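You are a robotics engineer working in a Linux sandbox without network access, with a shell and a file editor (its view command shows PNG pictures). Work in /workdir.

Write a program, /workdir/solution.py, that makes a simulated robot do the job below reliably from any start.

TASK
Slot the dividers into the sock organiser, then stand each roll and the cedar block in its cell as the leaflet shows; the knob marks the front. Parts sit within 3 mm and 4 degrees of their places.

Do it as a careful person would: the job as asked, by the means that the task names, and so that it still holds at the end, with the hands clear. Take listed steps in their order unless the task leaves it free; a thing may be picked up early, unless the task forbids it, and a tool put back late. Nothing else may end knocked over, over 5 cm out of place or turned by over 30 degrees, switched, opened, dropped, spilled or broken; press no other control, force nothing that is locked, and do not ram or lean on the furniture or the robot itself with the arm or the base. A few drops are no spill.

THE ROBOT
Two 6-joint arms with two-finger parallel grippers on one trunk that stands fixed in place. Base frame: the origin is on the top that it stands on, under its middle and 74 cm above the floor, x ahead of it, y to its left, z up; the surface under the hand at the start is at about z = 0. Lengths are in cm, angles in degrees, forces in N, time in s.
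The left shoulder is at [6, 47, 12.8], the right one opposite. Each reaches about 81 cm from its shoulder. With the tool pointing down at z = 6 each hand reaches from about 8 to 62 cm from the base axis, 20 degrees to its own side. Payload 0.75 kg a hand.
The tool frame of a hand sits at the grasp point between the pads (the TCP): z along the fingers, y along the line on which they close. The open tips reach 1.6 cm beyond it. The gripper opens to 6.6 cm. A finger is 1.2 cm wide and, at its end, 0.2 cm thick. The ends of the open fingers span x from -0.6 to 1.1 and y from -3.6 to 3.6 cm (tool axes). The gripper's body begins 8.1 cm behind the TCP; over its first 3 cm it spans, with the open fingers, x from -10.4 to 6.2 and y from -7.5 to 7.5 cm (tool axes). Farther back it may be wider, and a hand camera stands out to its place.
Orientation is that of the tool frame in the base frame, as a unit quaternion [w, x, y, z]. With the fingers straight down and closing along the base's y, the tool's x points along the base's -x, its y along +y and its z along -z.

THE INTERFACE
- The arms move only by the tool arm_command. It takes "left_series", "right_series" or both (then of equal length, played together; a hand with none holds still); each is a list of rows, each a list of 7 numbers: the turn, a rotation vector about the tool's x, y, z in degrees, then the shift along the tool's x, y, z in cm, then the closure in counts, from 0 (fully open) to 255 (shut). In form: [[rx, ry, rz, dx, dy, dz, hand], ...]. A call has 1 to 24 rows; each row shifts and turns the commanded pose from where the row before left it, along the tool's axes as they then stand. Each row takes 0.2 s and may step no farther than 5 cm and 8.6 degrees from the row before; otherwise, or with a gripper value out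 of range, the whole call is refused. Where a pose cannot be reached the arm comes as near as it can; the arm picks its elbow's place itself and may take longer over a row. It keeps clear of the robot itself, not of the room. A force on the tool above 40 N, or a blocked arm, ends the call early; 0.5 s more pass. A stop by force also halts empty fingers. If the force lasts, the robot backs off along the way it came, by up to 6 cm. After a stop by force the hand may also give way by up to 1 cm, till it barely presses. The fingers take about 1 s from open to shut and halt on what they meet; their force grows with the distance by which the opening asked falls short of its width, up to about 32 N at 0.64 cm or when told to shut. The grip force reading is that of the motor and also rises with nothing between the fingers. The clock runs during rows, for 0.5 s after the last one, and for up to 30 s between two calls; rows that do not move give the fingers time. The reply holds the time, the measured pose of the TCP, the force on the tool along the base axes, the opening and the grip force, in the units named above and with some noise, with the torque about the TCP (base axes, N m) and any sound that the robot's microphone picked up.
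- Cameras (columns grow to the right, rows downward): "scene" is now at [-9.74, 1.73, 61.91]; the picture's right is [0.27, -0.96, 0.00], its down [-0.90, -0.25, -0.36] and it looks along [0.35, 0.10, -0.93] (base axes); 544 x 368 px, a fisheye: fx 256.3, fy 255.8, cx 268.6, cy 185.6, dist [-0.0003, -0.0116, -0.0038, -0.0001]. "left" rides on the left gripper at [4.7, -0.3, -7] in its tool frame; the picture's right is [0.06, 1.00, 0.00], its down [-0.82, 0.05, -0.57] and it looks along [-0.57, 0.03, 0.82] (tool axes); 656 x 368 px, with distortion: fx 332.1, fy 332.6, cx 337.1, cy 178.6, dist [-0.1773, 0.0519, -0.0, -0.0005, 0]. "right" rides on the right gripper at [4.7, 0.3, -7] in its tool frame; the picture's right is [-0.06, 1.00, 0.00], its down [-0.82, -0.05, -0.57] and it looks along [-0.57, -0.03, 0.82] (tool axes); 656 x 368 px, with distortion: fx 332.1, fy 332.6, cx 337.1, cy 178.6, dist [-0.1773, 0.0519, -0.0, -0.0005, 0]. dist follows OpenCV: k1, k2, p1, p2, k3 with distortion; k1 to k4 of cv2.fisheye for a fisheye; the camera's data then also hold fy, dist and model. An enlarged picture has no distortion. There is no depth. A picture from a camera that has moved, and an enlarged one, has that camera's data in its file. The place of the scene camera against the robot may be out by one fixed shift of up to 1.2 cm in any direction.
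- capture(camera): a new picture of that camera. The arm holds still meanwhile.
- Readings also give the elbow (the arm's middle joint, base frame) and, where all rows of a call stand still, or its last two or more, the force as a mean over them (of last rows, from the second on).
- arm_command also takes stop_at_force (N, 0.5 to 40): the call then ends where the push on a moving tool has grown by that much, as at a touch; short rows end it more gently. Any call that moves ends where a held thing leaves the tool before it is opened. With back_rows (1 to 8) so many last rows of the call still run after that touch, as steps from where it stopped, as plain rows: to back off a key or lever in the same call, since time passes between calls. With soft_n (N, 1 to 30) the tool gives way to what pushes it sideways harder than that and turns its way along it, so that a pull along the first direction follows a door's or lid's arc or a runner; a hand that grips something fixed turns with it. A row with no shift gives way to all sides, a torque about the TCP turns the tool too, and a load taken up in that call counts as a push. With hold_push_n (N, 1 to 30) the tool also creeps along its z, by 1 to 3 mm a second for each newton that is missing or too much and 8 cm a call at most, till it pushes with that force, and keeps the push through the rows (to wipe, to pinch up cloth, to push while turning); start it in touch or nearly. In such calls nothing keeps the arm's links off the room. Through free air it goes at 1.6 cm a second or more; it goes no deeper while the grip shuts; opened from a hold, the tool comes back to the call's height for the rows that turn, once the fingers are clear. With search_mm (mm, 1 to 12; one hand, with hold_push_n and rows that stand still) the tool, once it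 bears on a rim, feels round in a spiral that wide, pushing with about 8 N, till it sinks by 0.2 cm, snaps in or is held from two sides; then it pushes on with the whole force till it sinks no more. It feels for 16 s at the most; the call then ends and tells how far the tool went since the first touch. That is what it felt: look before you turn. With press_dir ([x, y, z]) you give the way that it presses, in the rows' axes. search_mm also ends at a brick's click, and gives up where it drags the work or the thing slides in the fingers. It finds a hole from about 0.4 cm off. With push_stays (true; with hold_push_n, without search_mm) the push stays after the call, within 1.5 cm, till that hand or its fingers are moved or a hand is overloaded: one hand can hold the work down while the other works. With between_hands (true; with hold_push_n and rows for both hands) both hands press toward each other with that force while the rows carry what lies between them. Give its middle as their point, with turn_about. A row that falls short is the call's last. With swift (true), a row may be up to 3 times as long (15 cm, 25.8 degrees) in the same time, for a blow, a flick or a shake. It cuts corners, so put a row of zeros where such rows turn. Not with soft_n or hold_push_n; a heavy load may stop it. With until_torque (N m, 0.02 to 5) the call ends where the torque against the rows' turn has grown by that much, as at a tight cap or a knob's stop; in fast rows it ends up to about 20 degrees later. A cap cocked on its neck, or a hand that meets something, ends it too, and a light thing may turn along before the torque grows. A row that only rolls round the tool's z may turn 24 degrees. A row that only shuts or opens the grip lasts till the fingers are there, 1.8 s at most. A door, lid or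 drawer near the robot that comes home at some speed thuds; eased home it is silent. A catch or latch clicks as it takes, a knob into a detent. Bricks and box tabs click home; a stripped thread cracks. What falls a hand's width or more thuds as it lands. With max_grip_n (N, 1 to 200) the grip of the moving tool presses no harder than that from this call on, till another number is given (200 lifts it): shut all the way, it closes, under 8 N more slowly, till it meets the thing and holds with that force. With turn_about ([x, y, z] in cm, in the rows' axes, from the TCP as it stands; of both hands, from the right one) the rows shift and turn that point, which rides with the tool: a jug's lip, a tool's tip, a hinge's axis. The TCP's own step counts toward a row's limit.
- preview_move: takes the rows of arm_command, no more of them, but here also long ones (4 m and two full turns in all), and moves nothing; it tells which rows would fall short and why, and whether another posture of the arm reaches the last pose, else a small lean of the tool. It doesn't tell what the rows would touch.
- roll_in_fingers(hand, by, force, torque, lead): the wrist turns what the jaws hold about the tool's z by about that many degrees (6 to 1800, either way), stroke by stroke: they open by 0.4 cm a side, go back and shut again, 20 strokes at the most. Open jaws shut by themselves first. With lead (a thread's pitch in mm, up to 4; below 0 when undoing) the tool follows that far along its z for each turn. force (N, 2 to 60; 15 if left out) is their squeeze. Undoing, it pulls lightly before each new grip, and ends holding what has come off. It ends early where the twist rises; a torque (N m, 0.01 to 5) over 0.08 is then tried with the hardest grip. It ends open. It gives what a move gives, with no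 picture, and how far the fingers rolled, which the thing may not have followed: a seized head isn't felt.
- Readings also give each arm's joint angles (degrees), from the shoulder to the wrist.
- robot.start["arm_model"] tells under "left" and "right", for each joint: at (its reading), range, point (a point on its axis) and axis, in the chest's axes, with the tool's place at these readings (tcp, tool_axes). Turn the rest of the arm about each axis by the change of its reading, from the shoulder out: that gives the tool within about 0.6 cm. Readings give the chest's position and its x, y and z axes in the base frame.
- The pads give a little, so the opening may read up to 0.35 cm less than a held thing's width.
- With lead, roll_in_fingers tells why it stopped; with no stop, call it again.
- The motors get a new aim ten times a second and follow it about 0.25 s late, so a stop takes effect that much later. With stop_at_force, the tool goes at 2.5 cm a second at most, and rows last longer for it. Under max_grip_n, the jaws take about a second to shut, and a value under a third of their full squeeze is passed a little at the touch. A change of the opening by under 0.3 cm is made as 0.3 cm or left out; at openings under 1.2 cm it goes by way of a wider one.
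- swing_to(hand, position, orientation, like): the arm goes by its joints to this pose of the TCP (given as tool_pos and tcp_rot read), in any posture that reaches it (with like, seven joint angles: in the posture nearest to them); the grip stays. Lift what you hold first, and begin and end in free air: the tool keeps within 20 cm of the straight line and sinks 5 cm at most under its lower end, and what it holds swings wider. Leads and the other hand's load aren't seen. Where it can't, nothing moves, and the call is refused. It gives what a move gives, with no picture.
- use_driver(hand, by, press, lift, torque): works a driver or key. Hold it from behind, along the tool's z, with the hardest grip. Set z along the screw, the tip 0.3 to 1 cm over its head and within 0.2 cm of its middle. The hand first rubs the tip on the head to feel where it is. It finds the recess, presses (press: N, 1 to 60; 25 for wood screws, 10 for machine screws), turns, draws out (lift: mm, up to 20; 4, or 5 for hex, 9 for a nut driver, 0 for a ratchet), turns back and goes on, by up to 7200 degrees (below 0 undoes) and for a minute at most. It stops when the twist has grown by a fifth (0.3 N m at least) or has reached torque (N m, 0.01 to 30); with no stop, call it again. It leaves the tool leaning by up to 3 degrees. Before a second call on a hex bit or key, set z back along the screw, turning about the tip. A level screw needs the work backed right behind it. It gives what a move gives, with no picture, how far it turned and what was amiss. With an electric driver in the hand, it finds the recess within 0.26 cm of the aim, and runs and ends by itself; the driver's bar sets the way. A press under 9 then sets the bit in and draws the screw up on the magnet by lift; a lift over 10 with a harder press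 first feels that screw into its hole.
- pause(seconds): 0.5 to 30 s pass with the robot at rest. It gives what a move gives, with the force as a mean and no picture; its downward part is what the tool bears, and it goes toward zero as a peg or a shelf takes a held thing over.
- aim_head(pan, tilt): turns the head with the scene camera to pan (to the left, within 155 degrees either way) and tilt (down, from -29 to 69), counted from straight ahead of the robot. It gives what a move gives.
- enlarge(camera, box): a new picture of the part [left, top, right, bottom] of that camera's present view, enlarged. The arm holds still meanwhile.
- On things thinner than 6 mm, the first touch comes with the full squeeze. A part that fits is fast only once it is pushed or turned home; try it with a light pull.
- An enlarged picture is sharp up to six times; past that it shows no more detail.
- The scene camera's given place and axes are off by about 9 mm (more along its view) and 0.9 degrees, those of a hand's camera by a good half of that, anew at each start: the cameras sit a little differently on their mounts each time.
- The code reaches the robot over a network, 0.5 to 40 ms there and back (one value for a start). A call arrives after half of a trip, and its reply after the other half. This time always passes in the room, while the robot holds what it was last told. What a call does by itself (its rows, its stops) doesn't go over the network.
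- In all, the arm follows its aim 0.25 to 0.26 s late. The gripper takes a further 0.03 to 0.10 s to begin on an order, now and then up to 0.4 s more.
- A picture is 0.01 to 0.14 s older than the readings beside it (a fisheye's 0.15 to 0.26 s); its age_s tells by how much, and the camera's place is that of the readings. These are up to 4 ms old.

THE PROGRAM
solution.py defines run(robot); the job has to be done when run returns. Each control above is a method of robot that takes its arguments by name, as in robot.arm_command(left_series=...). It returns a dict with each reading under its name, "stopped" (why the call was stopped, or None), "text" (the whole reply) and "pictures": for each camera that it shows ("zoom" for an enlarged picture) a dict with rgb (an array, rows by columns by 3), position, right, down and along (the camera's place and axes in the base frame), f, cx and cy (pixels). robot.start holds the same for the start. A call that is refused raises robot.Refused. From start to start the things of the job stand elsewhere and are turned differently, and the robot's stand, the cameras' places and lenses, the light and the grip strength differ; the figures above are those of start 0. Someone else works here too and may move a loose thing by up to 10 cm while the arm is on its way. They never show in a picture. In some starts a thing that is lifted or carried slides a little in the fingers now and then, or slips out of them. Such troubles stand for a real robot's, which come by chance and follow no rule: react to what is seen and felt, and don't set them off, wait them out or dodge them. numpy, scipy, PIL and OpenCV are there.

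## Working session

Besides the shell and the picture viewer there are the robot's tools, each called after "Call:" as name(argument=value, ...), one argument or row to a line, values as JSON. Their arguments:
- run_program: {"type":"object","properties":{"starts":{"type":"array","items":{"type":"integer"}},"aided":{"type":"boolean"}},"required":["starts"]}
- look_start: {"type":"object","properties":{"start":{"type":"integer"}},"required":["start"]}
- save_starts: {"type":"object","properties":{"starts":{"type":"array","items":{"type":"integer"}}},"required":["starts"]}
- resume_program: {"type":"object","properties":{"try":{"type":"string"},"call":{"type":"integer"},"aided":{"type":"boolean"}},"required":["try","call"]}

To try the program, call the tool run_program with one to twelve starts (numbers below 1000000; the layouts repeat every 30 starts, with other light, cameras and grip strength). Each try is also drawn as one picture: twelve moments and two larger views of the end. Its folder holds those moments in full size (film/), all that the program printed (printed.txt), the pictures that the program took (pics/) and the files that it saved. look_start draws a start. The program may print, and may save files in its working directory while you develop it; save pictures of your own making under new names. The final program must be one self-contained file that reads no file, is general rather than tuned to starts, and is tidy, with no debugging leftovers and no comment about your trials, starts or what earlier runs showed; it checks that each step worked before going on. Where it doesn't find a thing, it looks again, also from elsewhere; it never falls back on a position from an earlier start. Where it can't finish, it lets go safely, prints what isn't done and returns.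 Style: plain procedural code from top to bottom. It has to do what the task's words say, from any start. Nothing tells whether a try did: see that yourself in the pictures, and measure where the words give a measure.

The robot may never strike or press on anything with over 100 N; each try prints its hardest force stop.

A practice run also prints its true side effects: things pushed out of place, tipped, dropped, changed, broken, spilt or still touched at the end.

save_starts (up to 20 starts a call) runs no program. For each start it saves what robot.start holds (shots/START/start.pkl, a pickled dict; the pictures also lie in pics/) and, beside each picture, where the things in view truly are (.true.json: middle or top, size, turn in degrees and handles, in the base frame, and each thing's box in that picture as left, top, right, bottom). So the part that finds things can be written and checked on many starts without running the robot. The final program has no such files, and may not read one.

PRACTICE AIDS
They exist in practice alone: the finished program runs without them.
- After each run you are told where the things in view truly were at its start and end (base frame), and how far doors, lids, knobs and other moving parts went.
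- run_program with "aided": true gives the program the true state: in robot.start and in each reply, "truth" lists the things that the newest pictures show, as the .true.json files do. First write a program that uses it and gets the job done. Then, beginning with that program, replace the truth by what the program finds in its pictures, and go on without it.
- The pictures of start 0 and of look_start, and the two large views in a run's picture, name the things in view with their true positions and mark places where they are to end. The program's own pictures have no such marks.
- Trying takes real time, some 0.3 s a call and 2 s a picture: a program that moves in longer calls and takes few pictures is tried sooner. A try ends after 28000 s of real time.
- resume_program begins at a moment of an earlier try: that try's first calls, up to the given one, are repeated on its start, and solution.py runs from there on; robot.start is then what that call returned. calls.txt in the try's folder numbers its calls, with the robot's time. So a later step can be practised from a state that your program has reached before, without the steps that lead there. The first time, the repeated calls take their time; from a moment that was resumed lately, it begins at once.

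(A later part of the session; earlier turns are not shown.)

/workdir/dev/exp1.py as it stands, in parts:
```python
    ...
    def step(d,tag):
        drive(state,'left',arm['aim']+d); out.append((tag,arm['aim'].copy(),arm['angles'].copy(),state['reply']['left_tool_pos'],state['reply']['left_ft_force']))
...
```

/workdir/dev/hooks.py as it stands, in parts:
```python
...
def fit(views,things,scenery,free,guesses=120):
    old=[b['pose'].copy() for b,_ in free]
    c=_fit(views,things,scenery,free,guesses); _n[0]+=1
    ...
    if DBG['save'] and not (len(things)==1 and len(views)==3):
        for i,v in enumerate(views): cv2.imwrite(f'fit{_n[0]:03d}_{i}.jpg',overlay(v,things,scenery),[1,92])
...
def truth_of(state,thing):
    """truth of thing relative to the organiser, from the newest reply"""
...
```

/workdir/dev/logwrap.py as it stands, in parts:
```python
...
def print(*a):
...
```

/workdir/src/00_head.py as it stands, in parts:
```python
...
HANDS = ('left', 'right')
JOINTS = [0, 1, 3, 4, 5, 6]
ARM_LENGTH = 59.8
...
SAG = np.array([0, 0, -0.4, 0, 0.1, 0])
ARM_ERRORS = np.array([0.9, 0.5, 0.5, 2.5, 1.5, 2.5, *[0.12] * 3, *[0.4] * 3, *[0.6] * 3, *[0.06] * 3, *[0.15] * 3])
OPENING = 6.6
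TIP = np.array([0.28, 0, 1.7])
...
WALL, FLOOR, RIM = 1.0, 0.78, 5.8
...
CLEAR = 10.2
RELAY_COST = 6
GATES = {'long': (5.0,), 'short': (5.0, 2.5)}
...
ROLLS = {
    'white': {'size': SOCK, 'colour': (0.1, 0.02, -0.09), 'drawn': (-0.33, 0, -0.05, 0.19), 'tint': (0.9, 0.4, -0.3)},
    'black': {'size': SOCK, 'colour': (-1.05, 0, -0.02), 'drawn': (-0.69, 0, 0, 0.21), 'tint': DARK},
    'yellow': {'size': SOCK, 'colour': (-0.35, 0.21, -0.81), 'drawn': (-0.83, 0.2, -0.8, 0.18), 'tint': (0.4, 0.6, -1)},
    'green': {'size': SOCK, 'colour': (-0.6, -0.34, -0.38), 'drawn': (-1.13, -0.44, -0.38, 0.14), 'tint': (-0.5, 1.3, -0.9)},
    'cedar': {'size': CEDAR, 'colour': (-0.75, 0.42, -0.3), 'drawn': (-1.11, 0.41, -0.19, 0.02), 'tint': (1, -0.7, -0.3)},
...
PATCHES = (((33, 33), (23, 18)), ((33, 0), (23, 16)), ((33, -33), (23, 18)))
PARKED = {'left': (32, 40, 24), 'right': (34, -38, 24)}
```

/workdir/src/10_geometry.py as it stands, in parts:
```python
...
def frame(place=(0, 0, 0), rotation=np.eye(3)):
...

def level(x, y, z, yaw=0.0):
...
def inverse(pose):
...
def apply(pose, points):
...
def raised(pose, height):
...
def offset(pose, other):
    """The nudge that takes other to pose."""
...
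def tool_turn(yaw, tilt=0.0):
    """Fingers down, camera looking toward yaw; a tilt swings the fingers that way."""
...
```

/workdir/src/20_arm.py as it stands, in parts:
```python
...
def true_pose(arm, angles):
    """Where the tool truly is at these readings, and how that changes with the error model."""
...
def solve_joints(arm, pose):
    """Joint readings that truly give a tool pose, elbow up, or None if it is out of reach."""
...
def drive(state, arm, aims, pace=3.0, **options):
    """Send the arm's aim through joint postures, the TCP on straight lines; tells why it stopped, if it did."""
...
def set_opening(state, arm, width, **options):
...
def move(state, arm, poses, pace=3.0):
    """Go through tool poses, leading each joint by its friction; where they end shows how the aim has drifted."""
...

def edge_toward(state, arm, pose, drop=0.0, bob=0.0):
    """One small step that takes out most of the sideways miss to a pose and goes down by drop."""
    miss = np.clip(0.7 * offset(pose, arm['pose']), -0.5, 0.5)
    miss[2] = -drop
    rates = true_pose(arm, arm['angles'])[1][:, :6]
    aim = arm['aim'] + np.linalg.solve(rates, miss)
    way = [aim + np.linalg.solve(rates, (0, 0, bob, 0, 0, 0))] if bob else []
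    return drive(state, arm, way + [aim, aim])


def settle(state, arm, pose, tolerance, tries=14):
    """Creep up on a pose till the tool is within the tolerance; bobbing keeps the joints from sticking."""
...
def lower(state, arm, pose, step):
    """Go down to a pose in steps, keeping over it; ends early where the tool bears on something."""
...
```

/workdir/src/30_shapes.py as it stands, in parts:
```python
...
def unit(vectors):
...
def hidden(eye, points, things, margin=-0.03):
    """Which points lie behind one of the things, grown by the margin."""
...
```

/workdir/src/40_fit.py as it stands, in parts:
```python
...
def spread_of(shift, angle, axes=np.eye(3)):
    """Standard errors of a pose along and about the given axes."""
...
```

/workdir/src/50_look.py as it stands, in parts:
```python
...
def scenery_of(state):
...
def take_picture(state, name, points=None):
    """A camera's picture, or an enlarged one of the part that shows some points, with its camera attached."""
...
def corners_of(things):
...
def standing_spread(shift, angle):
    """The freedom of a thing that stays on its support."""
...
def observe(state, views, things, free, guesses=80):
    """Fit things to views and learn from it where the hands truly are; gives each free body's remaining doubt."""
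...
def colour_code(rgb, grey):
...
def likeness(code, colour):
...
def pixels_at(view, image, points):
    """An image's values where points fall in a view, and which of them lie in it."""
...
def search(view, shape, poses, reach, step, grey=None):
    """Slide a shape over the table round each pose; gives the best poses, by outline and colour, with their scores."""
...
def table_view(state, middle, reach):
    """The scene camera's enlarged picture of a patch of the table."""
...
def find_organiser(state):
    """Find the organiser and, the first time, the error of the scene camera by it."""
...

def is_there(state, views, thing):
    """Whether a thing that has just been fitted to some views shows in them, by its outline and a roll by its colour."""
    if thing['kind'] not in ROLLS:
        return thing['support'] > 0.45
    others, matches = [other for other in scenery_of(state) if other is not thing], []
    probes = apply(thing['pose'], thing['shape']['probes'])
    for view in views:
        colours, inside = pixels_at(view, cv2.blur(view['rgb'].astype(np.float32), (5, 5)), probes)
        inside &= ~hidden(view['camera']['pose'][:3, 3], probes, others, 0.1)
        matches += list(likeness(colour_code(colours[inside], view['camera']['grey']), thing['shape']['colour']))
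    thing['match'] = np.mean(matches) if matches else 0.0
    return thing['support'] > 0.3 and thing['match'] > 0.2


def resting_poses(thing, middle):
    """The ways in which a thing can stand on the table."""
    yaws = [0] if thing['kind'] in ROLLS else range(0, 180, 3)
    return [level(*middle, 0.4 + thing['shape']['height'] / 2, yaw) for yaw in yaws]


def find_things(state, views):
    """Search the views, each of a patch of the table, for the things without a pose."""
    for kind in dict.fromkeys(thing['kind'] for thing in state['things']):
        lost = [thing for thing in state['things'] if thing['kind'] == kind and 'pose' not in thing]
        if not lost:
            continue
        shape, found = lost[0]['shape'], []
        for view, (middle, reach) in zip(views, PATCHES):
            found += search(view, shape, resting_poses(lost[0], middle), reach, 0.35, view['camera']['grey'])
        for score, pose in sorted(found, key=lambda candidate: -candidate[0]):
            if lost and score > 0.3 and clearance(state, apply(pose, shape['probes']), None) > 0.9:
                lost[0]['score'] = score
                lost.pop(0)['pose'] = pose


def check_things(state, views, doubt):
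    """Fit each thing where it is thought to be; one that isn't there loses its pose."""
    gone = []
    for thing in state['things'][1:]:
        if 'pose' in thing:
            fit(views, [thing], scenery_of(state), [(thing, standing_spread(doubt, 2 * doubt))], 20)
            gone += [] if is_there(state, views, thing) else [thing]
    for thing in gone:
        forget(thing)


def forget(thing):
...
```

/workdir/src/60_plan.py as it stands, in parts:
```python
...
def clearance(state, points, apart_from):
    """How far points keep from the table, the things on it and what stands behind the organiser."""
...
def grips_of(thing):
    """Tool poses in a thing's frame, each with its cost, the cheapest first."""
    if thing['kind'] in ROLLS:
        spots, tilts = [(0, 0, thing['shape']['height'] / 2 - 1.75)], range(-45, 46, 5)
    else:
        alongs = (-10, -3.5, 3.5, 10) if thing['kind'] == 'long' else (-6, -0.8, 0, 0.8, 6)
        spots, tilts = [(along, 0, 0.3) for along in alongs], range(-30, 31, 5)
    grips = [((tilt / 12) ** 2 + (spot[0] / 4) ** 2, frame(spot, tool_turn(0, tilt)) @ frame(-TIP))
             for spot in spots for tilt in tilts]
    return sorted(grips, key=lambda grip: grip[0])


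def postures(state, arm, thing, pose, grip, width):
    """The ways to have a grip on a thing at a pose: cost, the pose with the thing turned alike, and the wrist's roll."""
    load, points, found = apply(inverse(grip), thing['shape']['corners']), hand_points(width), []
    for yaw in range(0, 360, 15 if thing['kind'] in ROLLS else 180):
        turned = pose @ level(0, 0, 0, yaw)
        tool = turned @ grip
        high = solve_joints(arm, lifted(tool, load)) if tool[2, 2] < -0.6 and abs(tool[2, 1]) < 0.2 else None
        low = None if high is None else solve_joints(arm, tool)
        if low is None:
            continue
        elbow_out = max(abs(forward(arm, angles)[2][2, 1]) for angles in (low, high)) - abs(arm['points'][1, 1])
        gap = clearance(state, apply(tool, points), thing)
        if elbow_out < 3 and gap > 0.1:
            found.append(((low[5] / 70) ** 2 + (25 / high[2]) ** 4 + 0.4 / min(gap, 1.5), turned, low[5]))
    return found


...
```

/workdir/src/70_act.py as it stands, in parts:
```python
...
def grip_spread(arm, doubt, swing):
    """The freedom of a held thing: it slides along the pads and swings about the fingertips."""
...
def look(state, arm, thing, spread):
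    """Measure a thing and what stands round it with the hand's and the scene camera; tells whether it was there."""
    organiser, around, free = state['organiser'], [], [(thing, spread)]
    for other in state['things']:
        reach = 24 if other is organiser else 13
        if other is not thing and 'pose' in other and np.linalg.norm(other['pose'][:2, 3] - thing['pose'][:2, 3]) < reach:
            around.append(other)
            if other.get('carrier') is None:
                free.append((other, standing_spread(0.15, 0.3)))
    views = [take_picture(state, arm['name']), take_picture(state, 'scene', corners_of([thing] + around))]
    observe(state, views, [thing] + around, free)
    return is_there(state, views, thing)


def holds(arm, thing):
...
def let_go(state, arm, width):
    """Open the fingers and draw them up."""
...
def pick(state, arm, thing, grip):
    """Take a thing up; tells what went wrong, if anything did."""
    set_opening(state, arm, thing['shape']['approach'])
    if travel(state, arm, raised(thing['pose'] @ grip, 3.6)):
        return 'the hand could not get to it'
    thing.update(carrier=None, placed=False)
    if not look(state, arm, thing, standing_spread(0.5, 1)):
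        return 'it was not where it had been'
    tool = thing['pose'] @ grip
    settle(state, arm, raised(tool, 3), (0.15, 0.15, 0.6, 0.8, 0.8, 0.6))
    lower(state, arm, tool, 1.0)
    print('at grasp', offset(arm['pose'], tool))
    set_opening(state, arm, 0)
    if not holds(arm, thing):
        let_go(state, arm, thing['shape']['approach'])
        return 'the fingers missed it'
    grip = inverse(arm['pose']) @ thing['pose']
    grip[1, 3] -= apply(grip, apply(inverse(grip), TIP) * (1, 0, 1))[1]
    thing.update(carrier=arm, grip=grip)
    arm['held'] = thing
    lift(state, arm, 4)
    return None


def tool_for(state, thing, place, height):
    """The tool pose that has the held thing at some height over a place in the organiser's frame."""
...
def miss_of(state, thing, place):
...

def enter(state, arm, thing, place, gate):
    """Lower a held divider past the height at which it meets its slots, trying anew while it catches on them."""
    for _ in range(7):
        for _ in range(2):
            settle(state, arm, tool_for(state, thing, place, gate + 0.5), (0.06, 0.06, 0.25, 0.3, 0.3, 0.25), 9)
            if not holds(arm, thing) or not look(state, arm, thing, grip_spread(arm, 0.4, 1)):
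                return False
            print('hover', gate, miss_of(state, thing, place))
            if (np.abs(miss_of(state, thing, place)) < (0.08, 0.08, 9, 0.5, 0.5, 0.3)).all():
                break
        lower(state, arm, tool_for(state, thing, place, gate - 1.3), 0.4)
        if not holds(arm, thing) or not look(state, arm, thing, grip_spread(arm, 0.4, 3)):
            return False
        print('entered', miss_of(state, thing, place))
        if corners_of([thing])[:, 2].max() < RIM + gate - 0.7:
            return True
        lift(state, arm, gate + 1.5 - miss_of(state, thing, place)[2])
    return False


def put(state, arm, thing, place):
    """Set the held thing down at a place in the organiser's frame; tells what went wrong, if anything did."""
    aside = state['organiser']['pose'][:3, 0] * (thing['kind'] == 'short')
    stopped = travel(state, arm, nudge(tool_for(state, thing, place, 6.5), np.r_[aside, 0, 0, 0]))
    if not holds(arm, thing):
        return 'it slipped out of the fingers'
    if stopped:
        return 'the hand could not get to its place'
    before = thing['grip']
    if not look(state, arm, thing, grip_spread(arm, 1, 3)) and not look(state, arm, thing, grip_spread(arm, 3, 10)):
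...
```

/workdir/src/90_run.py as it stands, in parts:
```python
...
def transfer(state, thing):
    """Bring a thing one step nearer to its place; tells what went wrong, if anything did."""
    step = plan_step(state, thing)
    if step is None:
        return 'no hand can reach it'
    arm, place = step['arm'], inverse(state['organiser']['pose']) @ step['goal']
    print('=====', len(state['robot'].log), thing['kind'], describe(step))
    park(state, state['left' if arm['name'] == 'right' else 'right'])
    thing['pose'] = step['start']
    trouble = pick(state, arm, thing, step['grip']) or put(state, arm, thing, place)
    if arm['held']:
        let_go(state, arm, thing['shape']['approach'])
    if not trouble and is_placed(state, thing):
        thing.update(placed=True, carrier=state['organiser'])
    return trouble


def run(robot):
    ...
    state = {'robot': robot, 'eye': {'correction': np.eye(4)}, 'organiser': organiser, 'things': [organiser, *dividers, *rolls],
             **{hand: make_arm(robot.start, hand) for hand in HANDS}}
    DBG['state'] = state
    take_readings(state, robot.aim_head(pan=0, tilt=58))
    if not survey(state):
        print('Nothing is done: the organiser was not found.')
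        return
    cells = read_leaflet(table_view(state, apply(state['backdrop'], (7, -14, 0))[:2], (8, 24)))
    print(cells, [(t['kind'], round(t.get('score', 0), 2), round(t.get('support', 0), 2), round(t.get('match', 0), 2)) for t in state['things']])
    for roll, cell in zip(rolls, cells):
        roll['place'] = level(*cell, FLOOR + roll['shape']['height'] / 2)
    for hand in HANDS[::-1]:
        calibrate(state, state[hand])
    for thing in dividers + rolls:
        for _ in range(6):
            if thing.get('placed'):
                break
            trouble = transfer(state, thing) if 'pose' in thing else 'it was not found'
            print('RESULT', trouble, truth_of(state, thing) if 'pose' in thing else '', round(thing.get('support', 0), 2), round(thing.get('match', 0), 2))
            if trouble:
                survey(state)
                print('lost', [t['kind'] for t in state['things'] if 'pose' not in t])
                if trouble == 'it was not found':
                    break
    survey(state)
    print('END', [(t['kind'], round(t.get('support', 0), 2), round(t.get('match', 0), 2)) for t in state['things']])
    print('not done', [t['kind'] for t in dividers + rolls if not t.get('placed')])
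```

Call:
run_program(
  starts=[2,3],
  aided=true,
)

```text
start 2: the program ran to its end; ended at 729 s after 653 calls; force stops 0; side effects: none; picture: runs/018_start2/film.png
truly, at the start (base frame, cm): sock organiser middle [36.5, -8.0, 4.4], turned -90.0 degrees; long divider middle [43.0, 25.0, 2.9], turned -90.0 degrees; long divider middle [39.0, 25.0, 2.9], turned -90.0 degrees; short divider middle [35.0, 25.0, 2.9], turned -90.0 degrees; short divider middle [31.0, 25.0, 2.9], turned -90.0 degrees; short divider middle [27.0, 25.0, 2.9], turned -90.0 degrees; sock roll middle [35.5, -47.2, 4.0], turned -90.0 degrees; sock roll middle [43.7, -30.8, 4.0], turned -90.0 degrees; sock roll middle [27.3, -39.0, 4.0], turned -90.0 degrees; sock roll middle [43.7, -47.2, 4.0], turned -90.0 degrees; sock roll middle [43.7, -39.0, 4.0], turned -90.0 degrees; sock roll middle [27.3, -47.2, 4.0], turned -90.0 degrees; rolled tie middle [36.1, -29.4, 4.2], turned -89.0 degrees; rolled tie middle [27.3, -30.8, 4.2], turned -90.0 degrees; cedar block middle [35.5, -39.0, 3.9], turned -90.0 degrees; divider tray middle [35.0, 25.0, 1.0], turned -90.0 degrees
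truly, at the end (base frame, cm): sock organiser middle [36.5, -8.0, 4.4], turned -90.0 degrees; long divider middle [43.0, 25.0, 2.9], turned -90.0 degrees; long divider middle [39.0, 25.0, 2.9], turned -90.0 degrees; short divider middle [35.0, 25.0, 2.9], turned -90.0 degrees; short divider middle [31.0, 25.0, 2.9], turned -90.0 degrees; short divider middle [27.0, 25.0, 2.9], turned -90.0 degrees; sock roll middle [35.5, -47.2, 4.0], turned -90.0 degrees; sock roll middle [43.7, -30.8, 4.0], turned -90.0 degrees; sock roll middle [27.3, -39.0, 4.0], turned -90.0 degrees; sock roll middle [43.7, -47.2, 4.0], turned -90.0 degrees; sock roll middle [43.7, -39.0, 4.0], turned -90.0 degrees; sock roll middle [27.3, -47.2, 4.0], turned -90.0 degrees; rolled tie middle [36.1, -29.4, 4.2], turned -89.0 degrees; rolled tie middle [27.3, -30.8, 4.2], turned -90.0 degrees; cedar block middle [35.5, -39.0, 3.9], turned -90.0 degrees; sock tray middle [35.5, -39.0, 0.6], turned -90.0 degrees
truly, parts that move: socket bar switch turns from -6 (shut) to 6 (open) degrees: -6 at the start, -6 to -6 on the way, -6 at the end

start 3: the program ran to its end; ended at 744 s after 654 calls; force stops 0; side effects: none; picture: runs/018_start3/film.png
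truly, at the start (base frame, cm): sock organiser middle [36.5, 2.0, 4.4], turned -90.0 degrees; long divider middle [44.6, 34.7, 2.9], turned -88.0 degrees; long divider middle [40.6, 34.5, 2.9], turned -88.0 degrees; short divider middle [36.6, 34.4, 2.9], turned -88.0 degrees; short divider middle [32.6, 34.3, 2.9], turned -88.0 degrees; short divider middle [28.6, 34.1, 2.9], turned -88.0 degrees; sock roll middle [35.5, -37.2, 4.0], turned -90.0 degrees; sock roll middle [43.7, -20.8, 4.0], turned -90.0 degrees; sock roll middle [27.3, -29.0, 4.0], turned -90.0 degrees; sock roll middle [43.7, -37.2, 4.0], turned -90.0 degrees; sock roll middle [43.7, -29.0, 4.0], turned -90.0 degrees; sock roll middle [27.3, -37.2, 4.0], turned -90.0 degrees; rolled tie middle [35.5, -20.8, 4.2], turned -90.0 degrees; rolled tie middle [27.3, -20.8, 4.2], turned -90.0 degrees; cedar block middle [35.5, -29.0, 3.9], turned -90.0 degrees; sock tray middle [35.5, -29.0, 0.6], turned -90.0 degrees
truly, at the end (base frame, cm): sock organiser middle [36.5, 2.0, 4.4], turned -90.0 degrees; long divider middle [44.6, 34.7, 2.9], turned -88.0 degrees; long divider middle [40.6, 34.5, 2.9], turned -88.0 degrees; short divider middle [36.6, 34.4, 2.9], turned -88.0 degrees; short divider middle [32.6, 34.3, 2.9], turned -88.0 degrees; short divider middle [28.6, 34.1, 2.9], turned -88.0 degrees; sock roll middle [35.5, -37.2, 4.0], turned -90.0 degrees; sock roll middle [43.7, -20.8, 4.0], turned -90.0 degrees; sock roll middle [27.3, -29.0, 4.0], turned -90.0 degrees; sock roll middle [43.7, -37.2, 4.0], turned -90.0 degrees; sock roll middle [43.7, -29.0, 4.0], turned -90.0 degrees; sock roll middle [27.3, -37.2, 4.0], turned -90.0 degrees; rolled tie middle [35.5, -20.8, 4.2], turned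 -90.0 degrees; rolled tie middle [27.3, -20.8, 4.2], turned -90.0 degrees; cedar block middle [35.5, -29.0, 3.9], turned -90.0 degrees; divider tray middle [36.6, 34.4, 1.0], turned -88.0 degrees
truly, parts that move: socket bar switch turns from -6 (shut) to 6 (open) degrees: -6 at the start, -6 to -6 on the way, -6 at the end
```

```bash
cd /workdir; cat runs/018_start*/out.txt
```

```text
k0 xy rms by step [1.52 1.1  1.04 0.95 0.91 0.86 0.97] dz [0.42 0.43 0.33 0.4  0.27 0.37 0.29] dz sd 0.19 ang [0.24 0.19 0.15]
F1 xy rms by step [1.51 1.17 0.91 0.8  0.86 0.78 0.88] dz [-0.17  0.28  0.33  0.39  0.42  0.29  0.31] dz sd 0.26 ang [0.24 0.17 0.14]
F2 xy rms by step [1.53 1.35 1.06 0.8  0.65 0.74 0.7 ] dz [-0.24  0.23  0.4   0.25  0.33  0.47  0.29] dz sd 0.22 ang [0.19 0.14 0.14]
F3 xy rms by step [1.23 0.97 0.69 0.77 0.91 0.89 0.73] dz [-0.32  0.18  0.36  0.4   0.42  0.31  0.32] dz sd 0.19 ang [0.15 0.13 0.14]
F1g4 xy rms by step [1.99 1.75 1.27 0.84 0.86 0.85 0.89] dz [-0.14  0.32  0.22  0.27  0.46  0.26  0.26] dz sd 0.2 ang [0.28 0.23 0.11]
F1r4 xy rms by step [1.65 1.18 0.79 0.78 0.78 0.84 0.82] dz [-0.19  0.28  0.28  0.4   0.24  0.27  0.37] dz sd 0.25 ang [0.29 0.18 0.14]
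cpu 6 wall 208
k0 xy rms by step [1.01 0.89 0.85 0.95 0.75 0.65 0.64] dz [0.39 0.3  0.38 0.4  0.41 0.26 0.4 ] dz sd 0.19 ang [0.25 0.2  0.13]
F1 xy rms by step [1.38 1.45 1.11 1.   0.76 0.86 0.71] dz [-0.24  0.19  0.3   0.34  0.36  0.3   0.55] dz sd 0.22 ang [0.17 0.14 0.15]
F2 xy rms by step [1.07 1.49 1.16 1.02 1.22 0.78 0.98] dz [-0.16  0.26  0.31  0.2   0.33  0.32  0.28] dz sd 0.23 ang [0.24 0.14 0.17]
F3 xy rms by step [1.3  1.05 1.04 0.98 0.91 0.72 0.91] dz [-0.27  0.25  0.29  0.37  0.31  0.37  0.29] dz sd 0.21 ang [0.23 0.15 0.13]
F1g4 xy rms by step [1.21 1.14 0.93 0.91 0.76 1.05 0.82] dz [-0.02  0.23  0.29  0.3   0.28  0.38  0.29] dz sd 0.2 ang [0.24 0.21 0.11]
F1r4 xy rms by step [1.17 0.84 0.97 0.88 0.83 0.75 0.78] dz [-0.18  0.27  0.3   0.24  0.38  0.36  0.52] dz sd 0.24 ang [0.18 0.14 0.18]
cpu 6 wall 216
```

```bash
cd /workdir && python - <<'E'
p='/workdir/src/20_arm.py'; s=open(p).read()
s=s[:s.index("def edge_toward")]+'''def lower(state, arm, pose, step, tolerance=0.3):
    """Go down to a pose in steps that steer over it; ends early where the tool bears on something."""
    lag, waits = 0.0, 0
    while waits < 7 and lag < (0.5 if arm['force'][2] > 8.5 else 1.8):
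        miss, height = offset(pose, arm['pose']), arm['pose'][2, 3]
        down = miss[2] > -0.12
        astray = np.hypot(*miss[:2]) > (tolerance if down else 0.3) or np.linalg.norm(miss[3:]) > 2
        if down and not astray:
            return
        drop = 0 if down or astray else min(step, 0.05 - miss[2])
        change = np.clip(0.7 * miss, -STEERING, STEERING)
        change[2] = -drop
        aim = arm['aim'] + np.linalg.solve(true_pose(arm, arm['angles'])[1][:, :6], change)
        if drive(state, arm, [aim, aim]):
            return
        lag, waits = max(0, lag + drop - height + arm['pose'][2, 3]), waits + (drop == 0)


def drawn_in(arm, pose):
    """A pose, drawn toward the shoulder as far as it takes to reach it."""
    inward = unit((arm['points'][1] - pose[:3, 3]) * (1, 1, 0))
    ways = (frame(pose[:3, 3] + inward * length, pose[:3, :3]) for length in np.arange(0, 20, 0.25))
    return next((way for way in ways if solve_joints(arm, way) is not None), pose)


def lift(state, arm, height):
    """Go straight up; the joints' friction is turned round first, so that the tool doesn't swerve."""
    return move(state, arm, [drawn_in(arm, raised(arm['pose'], share)) for share in (0.4, height / 2, height)], 1.5)


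def lifted(pose, points, height=CLEAR):
    """A tool pose, raised till some points that ride with it clear all that stands on the table."""
    return raised(pose, max(0, height - apply(pose, points)[:, 2].min()))


def travel(state, arm, pose):
    """Up, over everything, and down to a pose."""
    held = arm['held']
    points = apply(held['grip'], held['shape']['corners']) if held else [TIP]
    return move(state, arm, [drawn_in(arm, lifted(end, points)) for end in (arm['pose'], pose)] + [pose])


def park(state, arm):
    pose = frame(PARKED[arm['name']], tool_turn(0))
    if np.linalg.norm(offset(pose, arm['pose'])[:3]) > 3:
        move(state, arm, [drawn_in(arm, lifted(arm['pose'], [TIP], height)) for height in (CLEAR, CLEAR + 5)] + [pose])


'''
open(p,'w').write(s)
p='/workdir/src/00_head.py'; s=open(p).read()
s=s.replace("ARM_ERRORS =","STEERING = np.array([0.6, 0.6, 0.6, 2, 2, 2])\nARM_ERRORS =")
open(p,'w').write(s)

p='/workdir/src/60_plan.py'; s=open(p).read()
s=s.replace("range(-30, 31, 5)","range(-25, 26, 5)").replace("solve_joints(arm, lifted(tool, load))","solve_joints(arm, lifted(tool, load, CLEAR + 1))")
s=s.replace("    grips = [((tilt / 12) ** 2 +","    grips = [((tilt / (12 if thing['kind'] in ROLLS else 9)) ** 2 +")
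open(p,'w').write(s)

p='/workdir/src/50_look.py'; s=open(p).read()
a=s.index("def is_there"); b=s.index("def resting_poses")
s=s[:a]+'''def evidence(state, views, thing):
    """How well a thing that has just been fitted to some views shows in them, by its outline and a roll by its colour."""
    if thing['kind'] not in ROLLS:
        return 0.85 * thing['support']
    others, matches = [other for other in scenery_of(state) if other is not thing], []
    probes = apply(thing['pose'], thing['shape']['probes'])
    for view in views:
        colours, inside = pixels_at(view, cv2.blur(view['rgb'].astype(np.float32), (5, 5)), probes)
        inside &= ~hidden(view['camera']['pose'][:3, 3], probes, others, 0.1)
        matches += list(likeness(colour_code(colours[inside], view['camera']['grey']), thing['shape']['colour']))
    thing['match'] = np.mean(matches) if matches else 0.0
    return 1.2 * thing['support'] * min(1, 2 * np.mean(matches or [0]))


'''+s[b:]
s=s[:s.index("def find_things")]+'''def try_pose(state, views, thing, pose):
    """Fit a thing near a pose and tell how well it shows there; it keeps the pose that the fit gives."""
    thing['pose'] = pose
    fit(views, [thing], scenery_of(state), [(thing, standing_spread(0.25, 0.7))], 20)
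    return evidence(state, views, thing)


def find_things(state, views):
    """Search the views, each of a patch of the table, for the things without a pose."""
    for kind in dict.fromkeys(thing['kind'] for thing in state['things']):
        lost = [thing for thing in state['things'] if thing['kind'] == kind and 'pose' not in thing]
        if not lost:
            continue
        trial, found = {'kind': kind, 'shape': lost[0]['shape']}, []
        for view, (middle, reach) in zip(views, PATCHES):
            found += search(view, trial['shape'], resting_poses(trial, middle), reach, 0.35, view['camera']['grey'])
        poses = [thing['last'] for thing in lost if 'last' in thing]
        for _, pose in sorted(found, key=lambda candidate: -candidate[0]):
            if len(poses) < 4 + 2 * len(lost) and all(np.linalg.norm(offset(pose, other)[:3]) > 1.5 for other in poses):
                poses += [pose] if is_free(state, trial['shape'], pose) else []
        rated = [(try_pose(state, views, trial, pose), trial['pose']) for pose in poses]
        print('rated', kind, [(round(float(r), 2), q[:2, 3].round().tolist()) for r, q in rated])
        for rating, pose in sorted(rated, key=lambda candidate: -candidate[0]):
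            if lost and rating > SEEN and is_free(state, trial['shape'], pose):
                lost.pop(0)['pose'] = pose


def is_free(state, shape, pose):
    """Whether a shape can be at a pose: in front of the backdrop, and not in another thing."""
    return clearance(state, apply(pose, shape['probes']), None) > (0.5 if 'radius' in shape else -0.1)


def forget(thing):
    thing.update(last=thing.pop('pose'), carrier=None, placed=False)


def survey(state):
    """With the arms out of the way, find again whatever is no longer where it was."""
    for hand in HANDS:
        park(state, state[hand])
    if not find_organiser(state):
        return False
    views = [table_view(state, middle, reach) for middle, reach in PATCHES]
    known = [thing for thing in state['things'][1:] if 'pose' in thing]
    ratings = [try_pose(state, views, thing, thing['pose']) for thing in known]
    print('ratings', [(t['kind'], round(float(r), 2)) for t, r in zip(known, ratings)])
    for thing, rating in zip(known, ratings):
        if rating < (0.25 if thing.get('placed') else 0.55):
            forget(thing)
    find_things(state, views)
    return True


'''
open(p,'w').write(s)
p='/workdir/src/00_head.py'; s=open(p).read()
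s=s.replace("RELAY_COST = 6","SEEN = 0.35\nRELAY_COST = 6"); open(p,'w').write(s)

p='/workdir/src/70_act.py'; s=open(p).read()
s=s.replace("""    views = [take_picture(state, arm['name']), take_picture(state, 'scene', corners_of([thing] + around))]
    observe(state, views, [thing] + around, free)
    return is_there(state, views, thing)""","""    second = state.get('watcher') or 'scene'
    shown = corners_of([thing] + around) if second == 'scene' else apply(thing['pose'], thing['shape']['corners'] * 1.4)
    views = [take_picture(state, arm['name']), take_picture(state, second, shown)]
    observe(state, views, [thing] + around, free)
    thing['ev'] = evidence(state, views, thing)
    return evidence(state, views, thing) > SEEN""")
s=s.replace("""    settle(state, arm, raised(tool, 3), (0.15, 0.15, 0.6, 0.8, 0.8, 0.6))
    lower(state, arm, tool, 1.0)""","""    lower(state, arm, tool, 0.9, 0.15)""")
s=s.replace("""        return 'it was not where it had been'
    tool""","""        forget(thing)
        return 'it was not where it had been'
    tool""")
s=s[:s.index("def enter(")]+'''def post_watcher(state, arm, place):
    """A short divider shows edge-on to its own hand and to the scene camera, so the other hand looks from the side."""
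    other = state[OTHER[arm['name']]]
    side = np.sign(other['points'][0, 1])
    pose = state['organiser']['pose'] @ frame((0, place[1, 3] + 21 * side, 21), tool_turn(-90 * side, 45))
    set_opening(state, other, OPENING)
    state['watcher'] = None if travel(state, other, pose) else other['name']


def straighten(state, arm, thing, place, grip):
    """Rest a divider that has swung in the fingers on the rims, which turns it level again."""
    level_grip = inverse(frame(apply(inverse(thing['grip']), TIP), grip[:3, :3]) @ frame(-TIP))
    dip = (inverse(level_grip) @ thing['grip'])[2, 0]
    shift = -np.sign(dip) * 0.7 if thing['kind'] == 'long' else np.sign(place[0, 0]) * 0.9
    thing['grip'], rest = level_grip, place @ level(shift, 0, 0)
    move(state, arm, [drawn_in(arm, tool_for(state, thing, rest, height + 14 * abs(dip))) for height in (6.5, 5.6)], 1.5)
    lower(state, arm, tool_for(state, thing, rest, 5.0), 0.6)
    lift(state, arm, 2)
    look(state, arm, thing, grip_spread(arm, 1, 3))
    print('straightened', offset(thing['grip'], level_grip))


def enter(state, arm, thing, place, grip, gate):
    """Lower a held divider past the height at which it meets its slots, trying anew while it catches on them."""
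    aim = frame((-0.04 * (thing['kind'] == 'short'), 0, 0)) @ place
    for _ in range(8):
        lower(state, arm, tool_for(state, thing, aim, gate - 0.9), 0.35)
        print('free', miss_of(state, thing, place))
        if not holds(arm, thing) or not look(state, arm, thing, grip_spread(arm, 0.4, 3)):
            return False
        print('entered', gate, miss_of(state, thing, place), 'swung', offset(inverse(thing['grip']), grip)[4].round(1), truth_of(state, thing))
        if corners_of([thing])[:, 2].max() < RIM + gate - 0.4:
            return True
        lift(state, arm, gate + 2.2 - miss_of(state, thing, place)[2])
        if gate == GATES['long'][0] and np.linalg.norm(offset(inverse(thing['grip']), grip)[3:]) > 6:
            straighten(state, arm, thing, place, grip)
        move(state, arm, [drawn_in(arm, tool_for(state, thing, aim, gate + height)) for height in (2.3, 1.5)], 1.5)
        if not holds(arm, thing) or not look(state, arm, thing, grip_spread(arm, 0.4, 1.5)):
            return False
    return False


def put(state, arm, thing, place, grip):
    """Set the held thing down at a place in the organiser's frame; tells what went wrong, if anything did."""
    aside = frame((0.8 * (thing['kind'] == 'short'), 0, 0))
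    stopped = travel(state, arm, tool_for(state, thing, aside @ place, 7))
    if not holds(arm, thing):
        return 'it slipped out of the fingers'
    if stopped:
        return 'the hand could not get to its place'
    if thing['kind'] == 'short':
        post_watcher(state, arm, place)
    before = thing['grip']
    if not look(state, arm, thing, grip_spread(arm, 1, 3)) and not look(state, arm, thing, grip_spread(arm, 3, 10)):
        return 'it could not be seen in the hand'
    print('above', miss_of(state, thing, place), 'slid', offset(thing['grip'], before), truth_of(state, thing))
    if thing['kind'] in ROLLS:
        lower(state, arm, tool_for(state, thing, place, 1.2), 1.0)
        if not holds(arm, thing) or not look(state, arm, thing, grip_spread(arm, 0.5, 2)):
            return 'it slipped out of the fingers'
        print('low', miss_of(state, thing, place), 'slid', offset(thing['grip'], before))
        lower(state, arm, tool_for(state, thing, place, 0.1), 0.4, 0.11)
    elif all(enter(state, arm, thing, place, grip, gate) for gate in GATES[thing['kind']]):
        lower(state, arm, tool_for(state, thing, place, -0.1), 0.6)
    else:
        return 'it did not go into its slots'
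    print('down', miss_of(state, thing, place))
    let_go(state, arm, thing['shape']['release'])
    thing['pose'] = frame((0, 0, 0.0)) @ state['organiser']['pose'] @ place
    if not look(state, arm, thing, spread_of((0.2, 0.2, 0.05 if thing['kind'] in ROLLS else 0.3), 0.5)):
        return 'it was not where it had been put'
    print('left', miss_of(state, thing, place))
    return None


'''
open(p,'w').write(s)
p='/workdir/src/00_head.py'; s=open(p).read()
s=s.replace("JOINTS =","OTHER = dict(zip(HANDS, HANDS[::-1]))\nJOINTS =",1); open(p,'w').write(s)
p='/workdir/src/90_run.py'; s=open(p).read()
s=s.replace("park(state, state['left' if arm['name'] == 'right' else 'right'])","park(state, state[OTHER[arm['name']]])").replace("put(state, arm, thing, place)\n","put(state, arm, thing, place, step['grip'])\n    state['watcher'] = None\n")
s=s.replace("round(thing.get('support', 0), 2), round(thing.get('match', 0), 2))\n            if","round(thing.get('ev', 0), 2))\n            if")
s=s.replace("""                if trouble == 'it was not found':
                    break
""","""                if trouble == 'it was not found':
                    break
        if not thing.get('placed') and thing['kind'] not in ROLLS:
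            break
""")
s=s.replace("""    print(cells, [(t['kind'], round(t.get('score', 0), 2), round(t.get('support', 0), 2), round(t.get('match', 0), 2)) for t in state['things']])\n""","")
s=s.replace("""    print('END', [(t['kind'], round(t.get('support', 0), 2), round(t.get('match', 0), 2)) for t in state['things']])\n""","")
open(p,'w').write(s)
E
sed -i 's/if DBG\[.save.\] and not (len(things)==1 and len(views)==3):/if DBG["save"] and len(views)<3:/; s/^    print(f.  fit{_n/    if len(views)<3: print(f'"'"'  fit{_n/' dev/hooks.py; grep -n "len(views)" dev/hooks.py | cut -c1-90; ./build.sh dev/logwrap.py dev/hooks.py
```

```text
12:    if len(views)<3: print(f'  fit{_n[0]}@{len(DBG["state"]["robot"].log)}',' '.join(f"
13:    if DBG["save"] and len(views)<3:
```

Call:
run_program(
  starts=[3,2,11,5],
  aided=true,
)

```text
start 3: the program ran to its end; ended at 348 s after 276 calls; force stops 0; side effects: none; picture: runs/019_start3/film.png
truly, at the start (base frame, cm): sock organiser middle [36.5, 2.0, 4.4], turned -90.0 degrees; long divider middle [44.6, 34.7, 2.9], turned -88.0 degrees; long divider middle [40.6, 34.5, 2.9], turned -88.0 degrees; short divider middle [36.6, 34.4, 2.9], turned -88.0 degrees; short divider middle [32.6, 34.3, 2.9], turned -88.0 degrees; short divider middle [28.6, 34.1, 2.9], turned -88.0 degrees; sock roll middle [35.5, -37.2, 4.0], turned -90.0 degrees; sock roll middle [43.7, -20.8, 4.0], turned -90.0 degrees; sock roll middle [27.3, -29.0, 4.0], turned -90.0 degrees; sock roll middle [43.7, -37.2, 4.0], turned -90.0 degrees; sock roll middle [43.7, -29.0, 4.0], turned -90.0 degrees; sock roll middle [27.3, -37.2, 4.0], turned -90.0 degrees; rolled tie middle [35.5, -20.8, 4.2], turned -90.0 degrees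; rolled tie middle [27.3, -20.8, 4.2], turned -90.0 degrees; cedar block middle [35.5, -29.0, 3.9], turned -90.0 degrees; sock tray middle [35.5, -29.0, 0.6], turned -90.0 degrees
truly, at the end (base frame, cm): sock organiser middle [36.5, 2.0, 4.4], turned -90.0 degrees; long divider middle [41.1, 1.9, 3.3], turned -90.0 degrees; long divider middle [34.4, 1.9, 3.3], turned -90.0 degrees; short divider middle [36.3, 34.3, 2.9], turned -88.0 degrees; short divider middle [37.8, 1.9, 3.3], turned 0.0 degrees; short divider middle [37.7, -5.1, 3.3], turned 0.0 degrees; sock roll middle [35.5, -37.2, 4.0], turned -90.0 degrees; sock roll middle [43.7, -20.8, 4.0], turned -90.0 degrees; sock roll middle [27.3, -29.0, 4.0], turned -90.0 degrees; sock roll middle [43.7, -37.2, 4.0], turned -90.0 degrees; sock roll middle [43.7, -29.0, 4.0], turned -90.0 degrees; sock roll middle [27.3, -37.2, 4.0], turned -90.0 degrees; rolled tie middle [35.5, -20.8, 4.2], turned -90.0 degrees; rolled tie middle [27.3, -20.8, 4.2], turned -90.0 degrees; cedar block middle [35.5, -29.0, 3.9], turned -90.0 degrees; divider tray middle [36.3, 34.3, 1.0], turned -88.0 degrees
truly, parts that move: socket bar switch turns from -6 (shut) to 6 (open) degrees: -6 at the start, -6 to -6 on the way, -6 at the end

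start 2: the program ran to its end; ended at 826 s after 738 calls; force stops 0; side effects: none; picture: runs/019_start2/film.png
truly, at the start (base frame, cm): sock organiser middle [36.5, -8.0, 4.4], turned -90.0 degrees; long divider middle [43.0, 25.0, 2.9], turned -90.0 degrees; long divider middle [39.0, 25.0, 2.9], turned -90.0 degrees; short divider middle [35.0, 25.0, 2.9], turned -90.0 degrees; short divider middle [31.0, 25.0, 2.9], turned -90.0 degrees; short divider middle [27.0, 25.0, 2.9], turned -90.0 degrees; sock roll middle [35.5, -47.2, 4.0], turned -90.0 degrees; sock roll middle [43.7, -30.8, 4.0], turned -90.0 degrees; sock roll middle [27.3, -39.0, 4.0], turned -90.0 degrees; sock roll middle [43.7, -47.2, 4.0], turned -90.0 degrees; sock roll middle [43.7, -39.0, 4.0], turned -90.0 degrees; sock roll middle [27.3, -47.2, 4.0], turned -90.0 degrees; rolled tie middle [36.1, -29.4, 4.2], turned -89.0 degrees; rolled tie middle [27.3, -30.8, 4.2], turned -90.0 degrees; cedar block middle [35.5, -39.0, 3.9], turned -90.0 degrees; divider tray middle [35.0, 25.0, 1.0], turned -90.0 degrees
truly, at the end (base frame, cm): sock organiser middle [36.6, -8.3, 4.4], turned -90.0 degrees; long divider middle [41.2, -8.3, 3.3], turned -90.0 degrees; long divider middle [34.5, -8.3, 3.3], turned -90.0 degrees; short divider middle [37.9, -1.3, 3.3], turned 0.0 degrees; short divider middle [37.8, -15.3, 3.3], turned 0.0 degrees; short divider middle [37.8, -8.3, 3.3], turned 0.0 degrees; sock roll middle [44.6, 2.3, 4.4], turned -45.0 degrees; sock roll middle [44.7, -4.9, 4.4], turned -75.0 degrees; sock roll middle [37.8, -4.9, 4.4], turned -76.0 degrees; sock roll middle [37.8, 2.1, 4.4], turned -45.0 degrees; sock roll middle [31.4, 2.2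, 4.4], turned -75.0 degrees; sock roll middle [31.4, -4.9, 4.4], turned -46.0 degrees; rolled tie middle [44.7, -18.8, 4.6], turned -104.0 degrees; rolled tie middle [38.0, -18.8, 4.6], turned -75.0 degrees; cedar block middle [31.2, -11.9, 4.3], turned -60.0 degrees; sock tray middle [35.5, -39.0, 0.6], turned -90.0 degrees
truly, parts that move: socket bar switch turns from -6 (shut) to 6 (open) degrees: -6 at the start, -6 to -6 on the way, -6 at the end

start 11: the program ran to its end; ended at 333 s after 259 calls; force stops 0; side effects: none; picture: runs/019_start11/film.png
truly, at the start (base frame, cm): sock organiser middle [36.5, -3.0, 4.4], turned -90.0 degrees; long divider middle [43.2, 29.5, 2.9], turned -87.0 degrees; long divider middle [39.2, 29.3, 2.9], turned -87.0 degrees; short divider middle [35.2, 29.1, 2.9], turned -87.0 degrees; short divider middle [31.2, 28.9, 2.9], turned -87.0 degrees; short divider middle [27.2, 28.8, 2.9], turned -87.0 degrees; sock roll middle [35.5, -42.2, 4.0], turned -90.0 degrees; sock roll middle [43.7, -25.8, 4.0], turned -90.0 degrees; sock roll middle [27.3, -34.0, 4.0], turned -90.0 degrees; sock roll middle [43.7, -42.2, 4.0], turned -90.0 degrees; sock roll middle [43.7, -34.0, 4.0], turned -90.0 degrees; sock roll middle [27.3, -42.2, 4.0], turned -90.0 degrees; rolled tie middle [35.5, -25.8, 4.2], turned -90.0 degrees; rolled tie middle [27.3, -25.8, 4.2], turned -90.0 degrees; cedar block middle [35.5, -34.0, 3.9], turned -90.0 degrees; sock tray middle [35.5, -34.0, 0.6], turned -90.0 degrees
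truly, at the end (base frame, cm): sock organiser middle [36.5, -3.0, 4.4], turned -90.0 degrees; long divider middle [41.0, -3.1, 3.3], turned -90.0 degrees; long divider middle [34.3, -3.1, 3.3], turned -90.0 degrees; short divider middle [34.9, 29.1, 2.9], turned -87.0 degrees; short divider middle [37.6, -3.1, 3.3], turned -180.0 degrees; short divider middle [37.6, -10.1, 3.3], turned -180.0 degrees; sock roll middle [35.5, -42.2, 4.0], turned -90.0 degrees; sock roll middle [43.7, -25.8, 4.0], turned -90.0 degrees; sock roll middle [27.3, -34.0, 4.0], turned -90.0 degrees; sock roll middle [43.7, -42.2, 4.0], turned -90.0 degrees; sock roll middle [43.7, -34.0, 4.0], turned -90.0 degrees; sock roll middle [27.3, -42.2, 4.0], turned -90.0 degrees; rolled tie middle [35.5, -25.8, 4.2], turned -90.0 degrees; rolled tie middle [27.3, -25.8, 4.2], turned -90.0 degrees; cedar block middle [35.5, -34.0, 3.9], turned -90.0 degrees; sock tray middle [35.5, -34.0, 0.6], turned -90.0 degrees

start 5: the program ran to its end; ended at 1104 s after 955 calls; force stops 0; side effects: none; picture: runs/019_start5/film.png
truly, at the start (base frame, cm): sock organiser middle [36.5, 2.0, 4.4], turned -90.0 degrees; long divider middle [43.0, 35.0, 2.9], turned -90.0 degrees; long divider middle [39.0, 35.0, 2.9], turned -90.0 degrees; short divider middle [35.0, 35.0, 2.9], turned -90.0 degrees; short divider middle [31.0, 35.0, 2.9], turned -90.0 degrees; short divider middle [27.0, 35.0, 2.9], turned -90.0 degrees; sock roll middle [35.5, -37.2, 4.0], turned -90.0 degrees; sock roll middle [43.7, -20.8, 4.0], turned -90.0 degrees; sock roll middle [27.3, -29.0, 4.0], turned -90.0 degrees; sock roll middle [43.7, -37.2, 4.0], turned -90.0 degrees; sock roll middle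 [43.7, -29.0, 4.0], turned -90.0 degrees; sock roll middle [27.3, -37.2, 4.0], turned -90.0 degrees; rolled tie middle [35.5, -20.8, 4.2], turned -90.0 degrees; rolled tie middle [27.3, -20.8, 4.2], turned -90.0 degrees; cedar block middle [35.5, -29.0, 3.9], turned -90.0 degrees; sock tray middle [35.5, -29.0, 0.6], turned -90.0 degrees
truly, at the end (base frame, cm): sock organiser middle [36.5, 2.0, 4.4], turned -90.0 degrees; long divider middle [41.0, 2.1, 3.3], turned -90.0 degrees; long divider middle [34.3, 2.1, 3.3], turned -90.0 degrees; short divider middle [37.7, 9.1, 3.3], turned 0.0 degrees; short divider middle [37.7, 2.1, 3.3], turned 0.0 degrees; short divider middle [37.7, -4.9, 3.3], turned 0.0 degrees; sock roll middle [44.3, 5.4, 4.4], turned -76.0 degrees; sock roll middle [44.5, 12.4, 4.4], turned -78.0 degrees; sock roll middle [37.5, 12.3, 4.4], turned -39.0 degrees; sock roll middle [37.6, 5.5, 4.4], turned -39.0 degrees; sock roll middle [18.7, 2.2, 3.6], turned -31.0 degrees; sock roll middle [31.2, 5.5, 4.4], turned -116.0 degrees; rolled tie middle [44.5, -8.6, 4.6], turned -120.0 degrees; rolled tie middle [37.7, -8.4, 4.6], turned -90.0 degrees; cedar block middle [31.0, -1.5, 4.3], turned -87.0 degrees; divider tray middle [35.5, 35.0, 1.0], turned -91.0 degrees
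truly, parts that move: socket bar switch turns from -6 (shut) to 6 (open) degrees: -6 at the start, -6 to -6 on the way, -6 at the end
```

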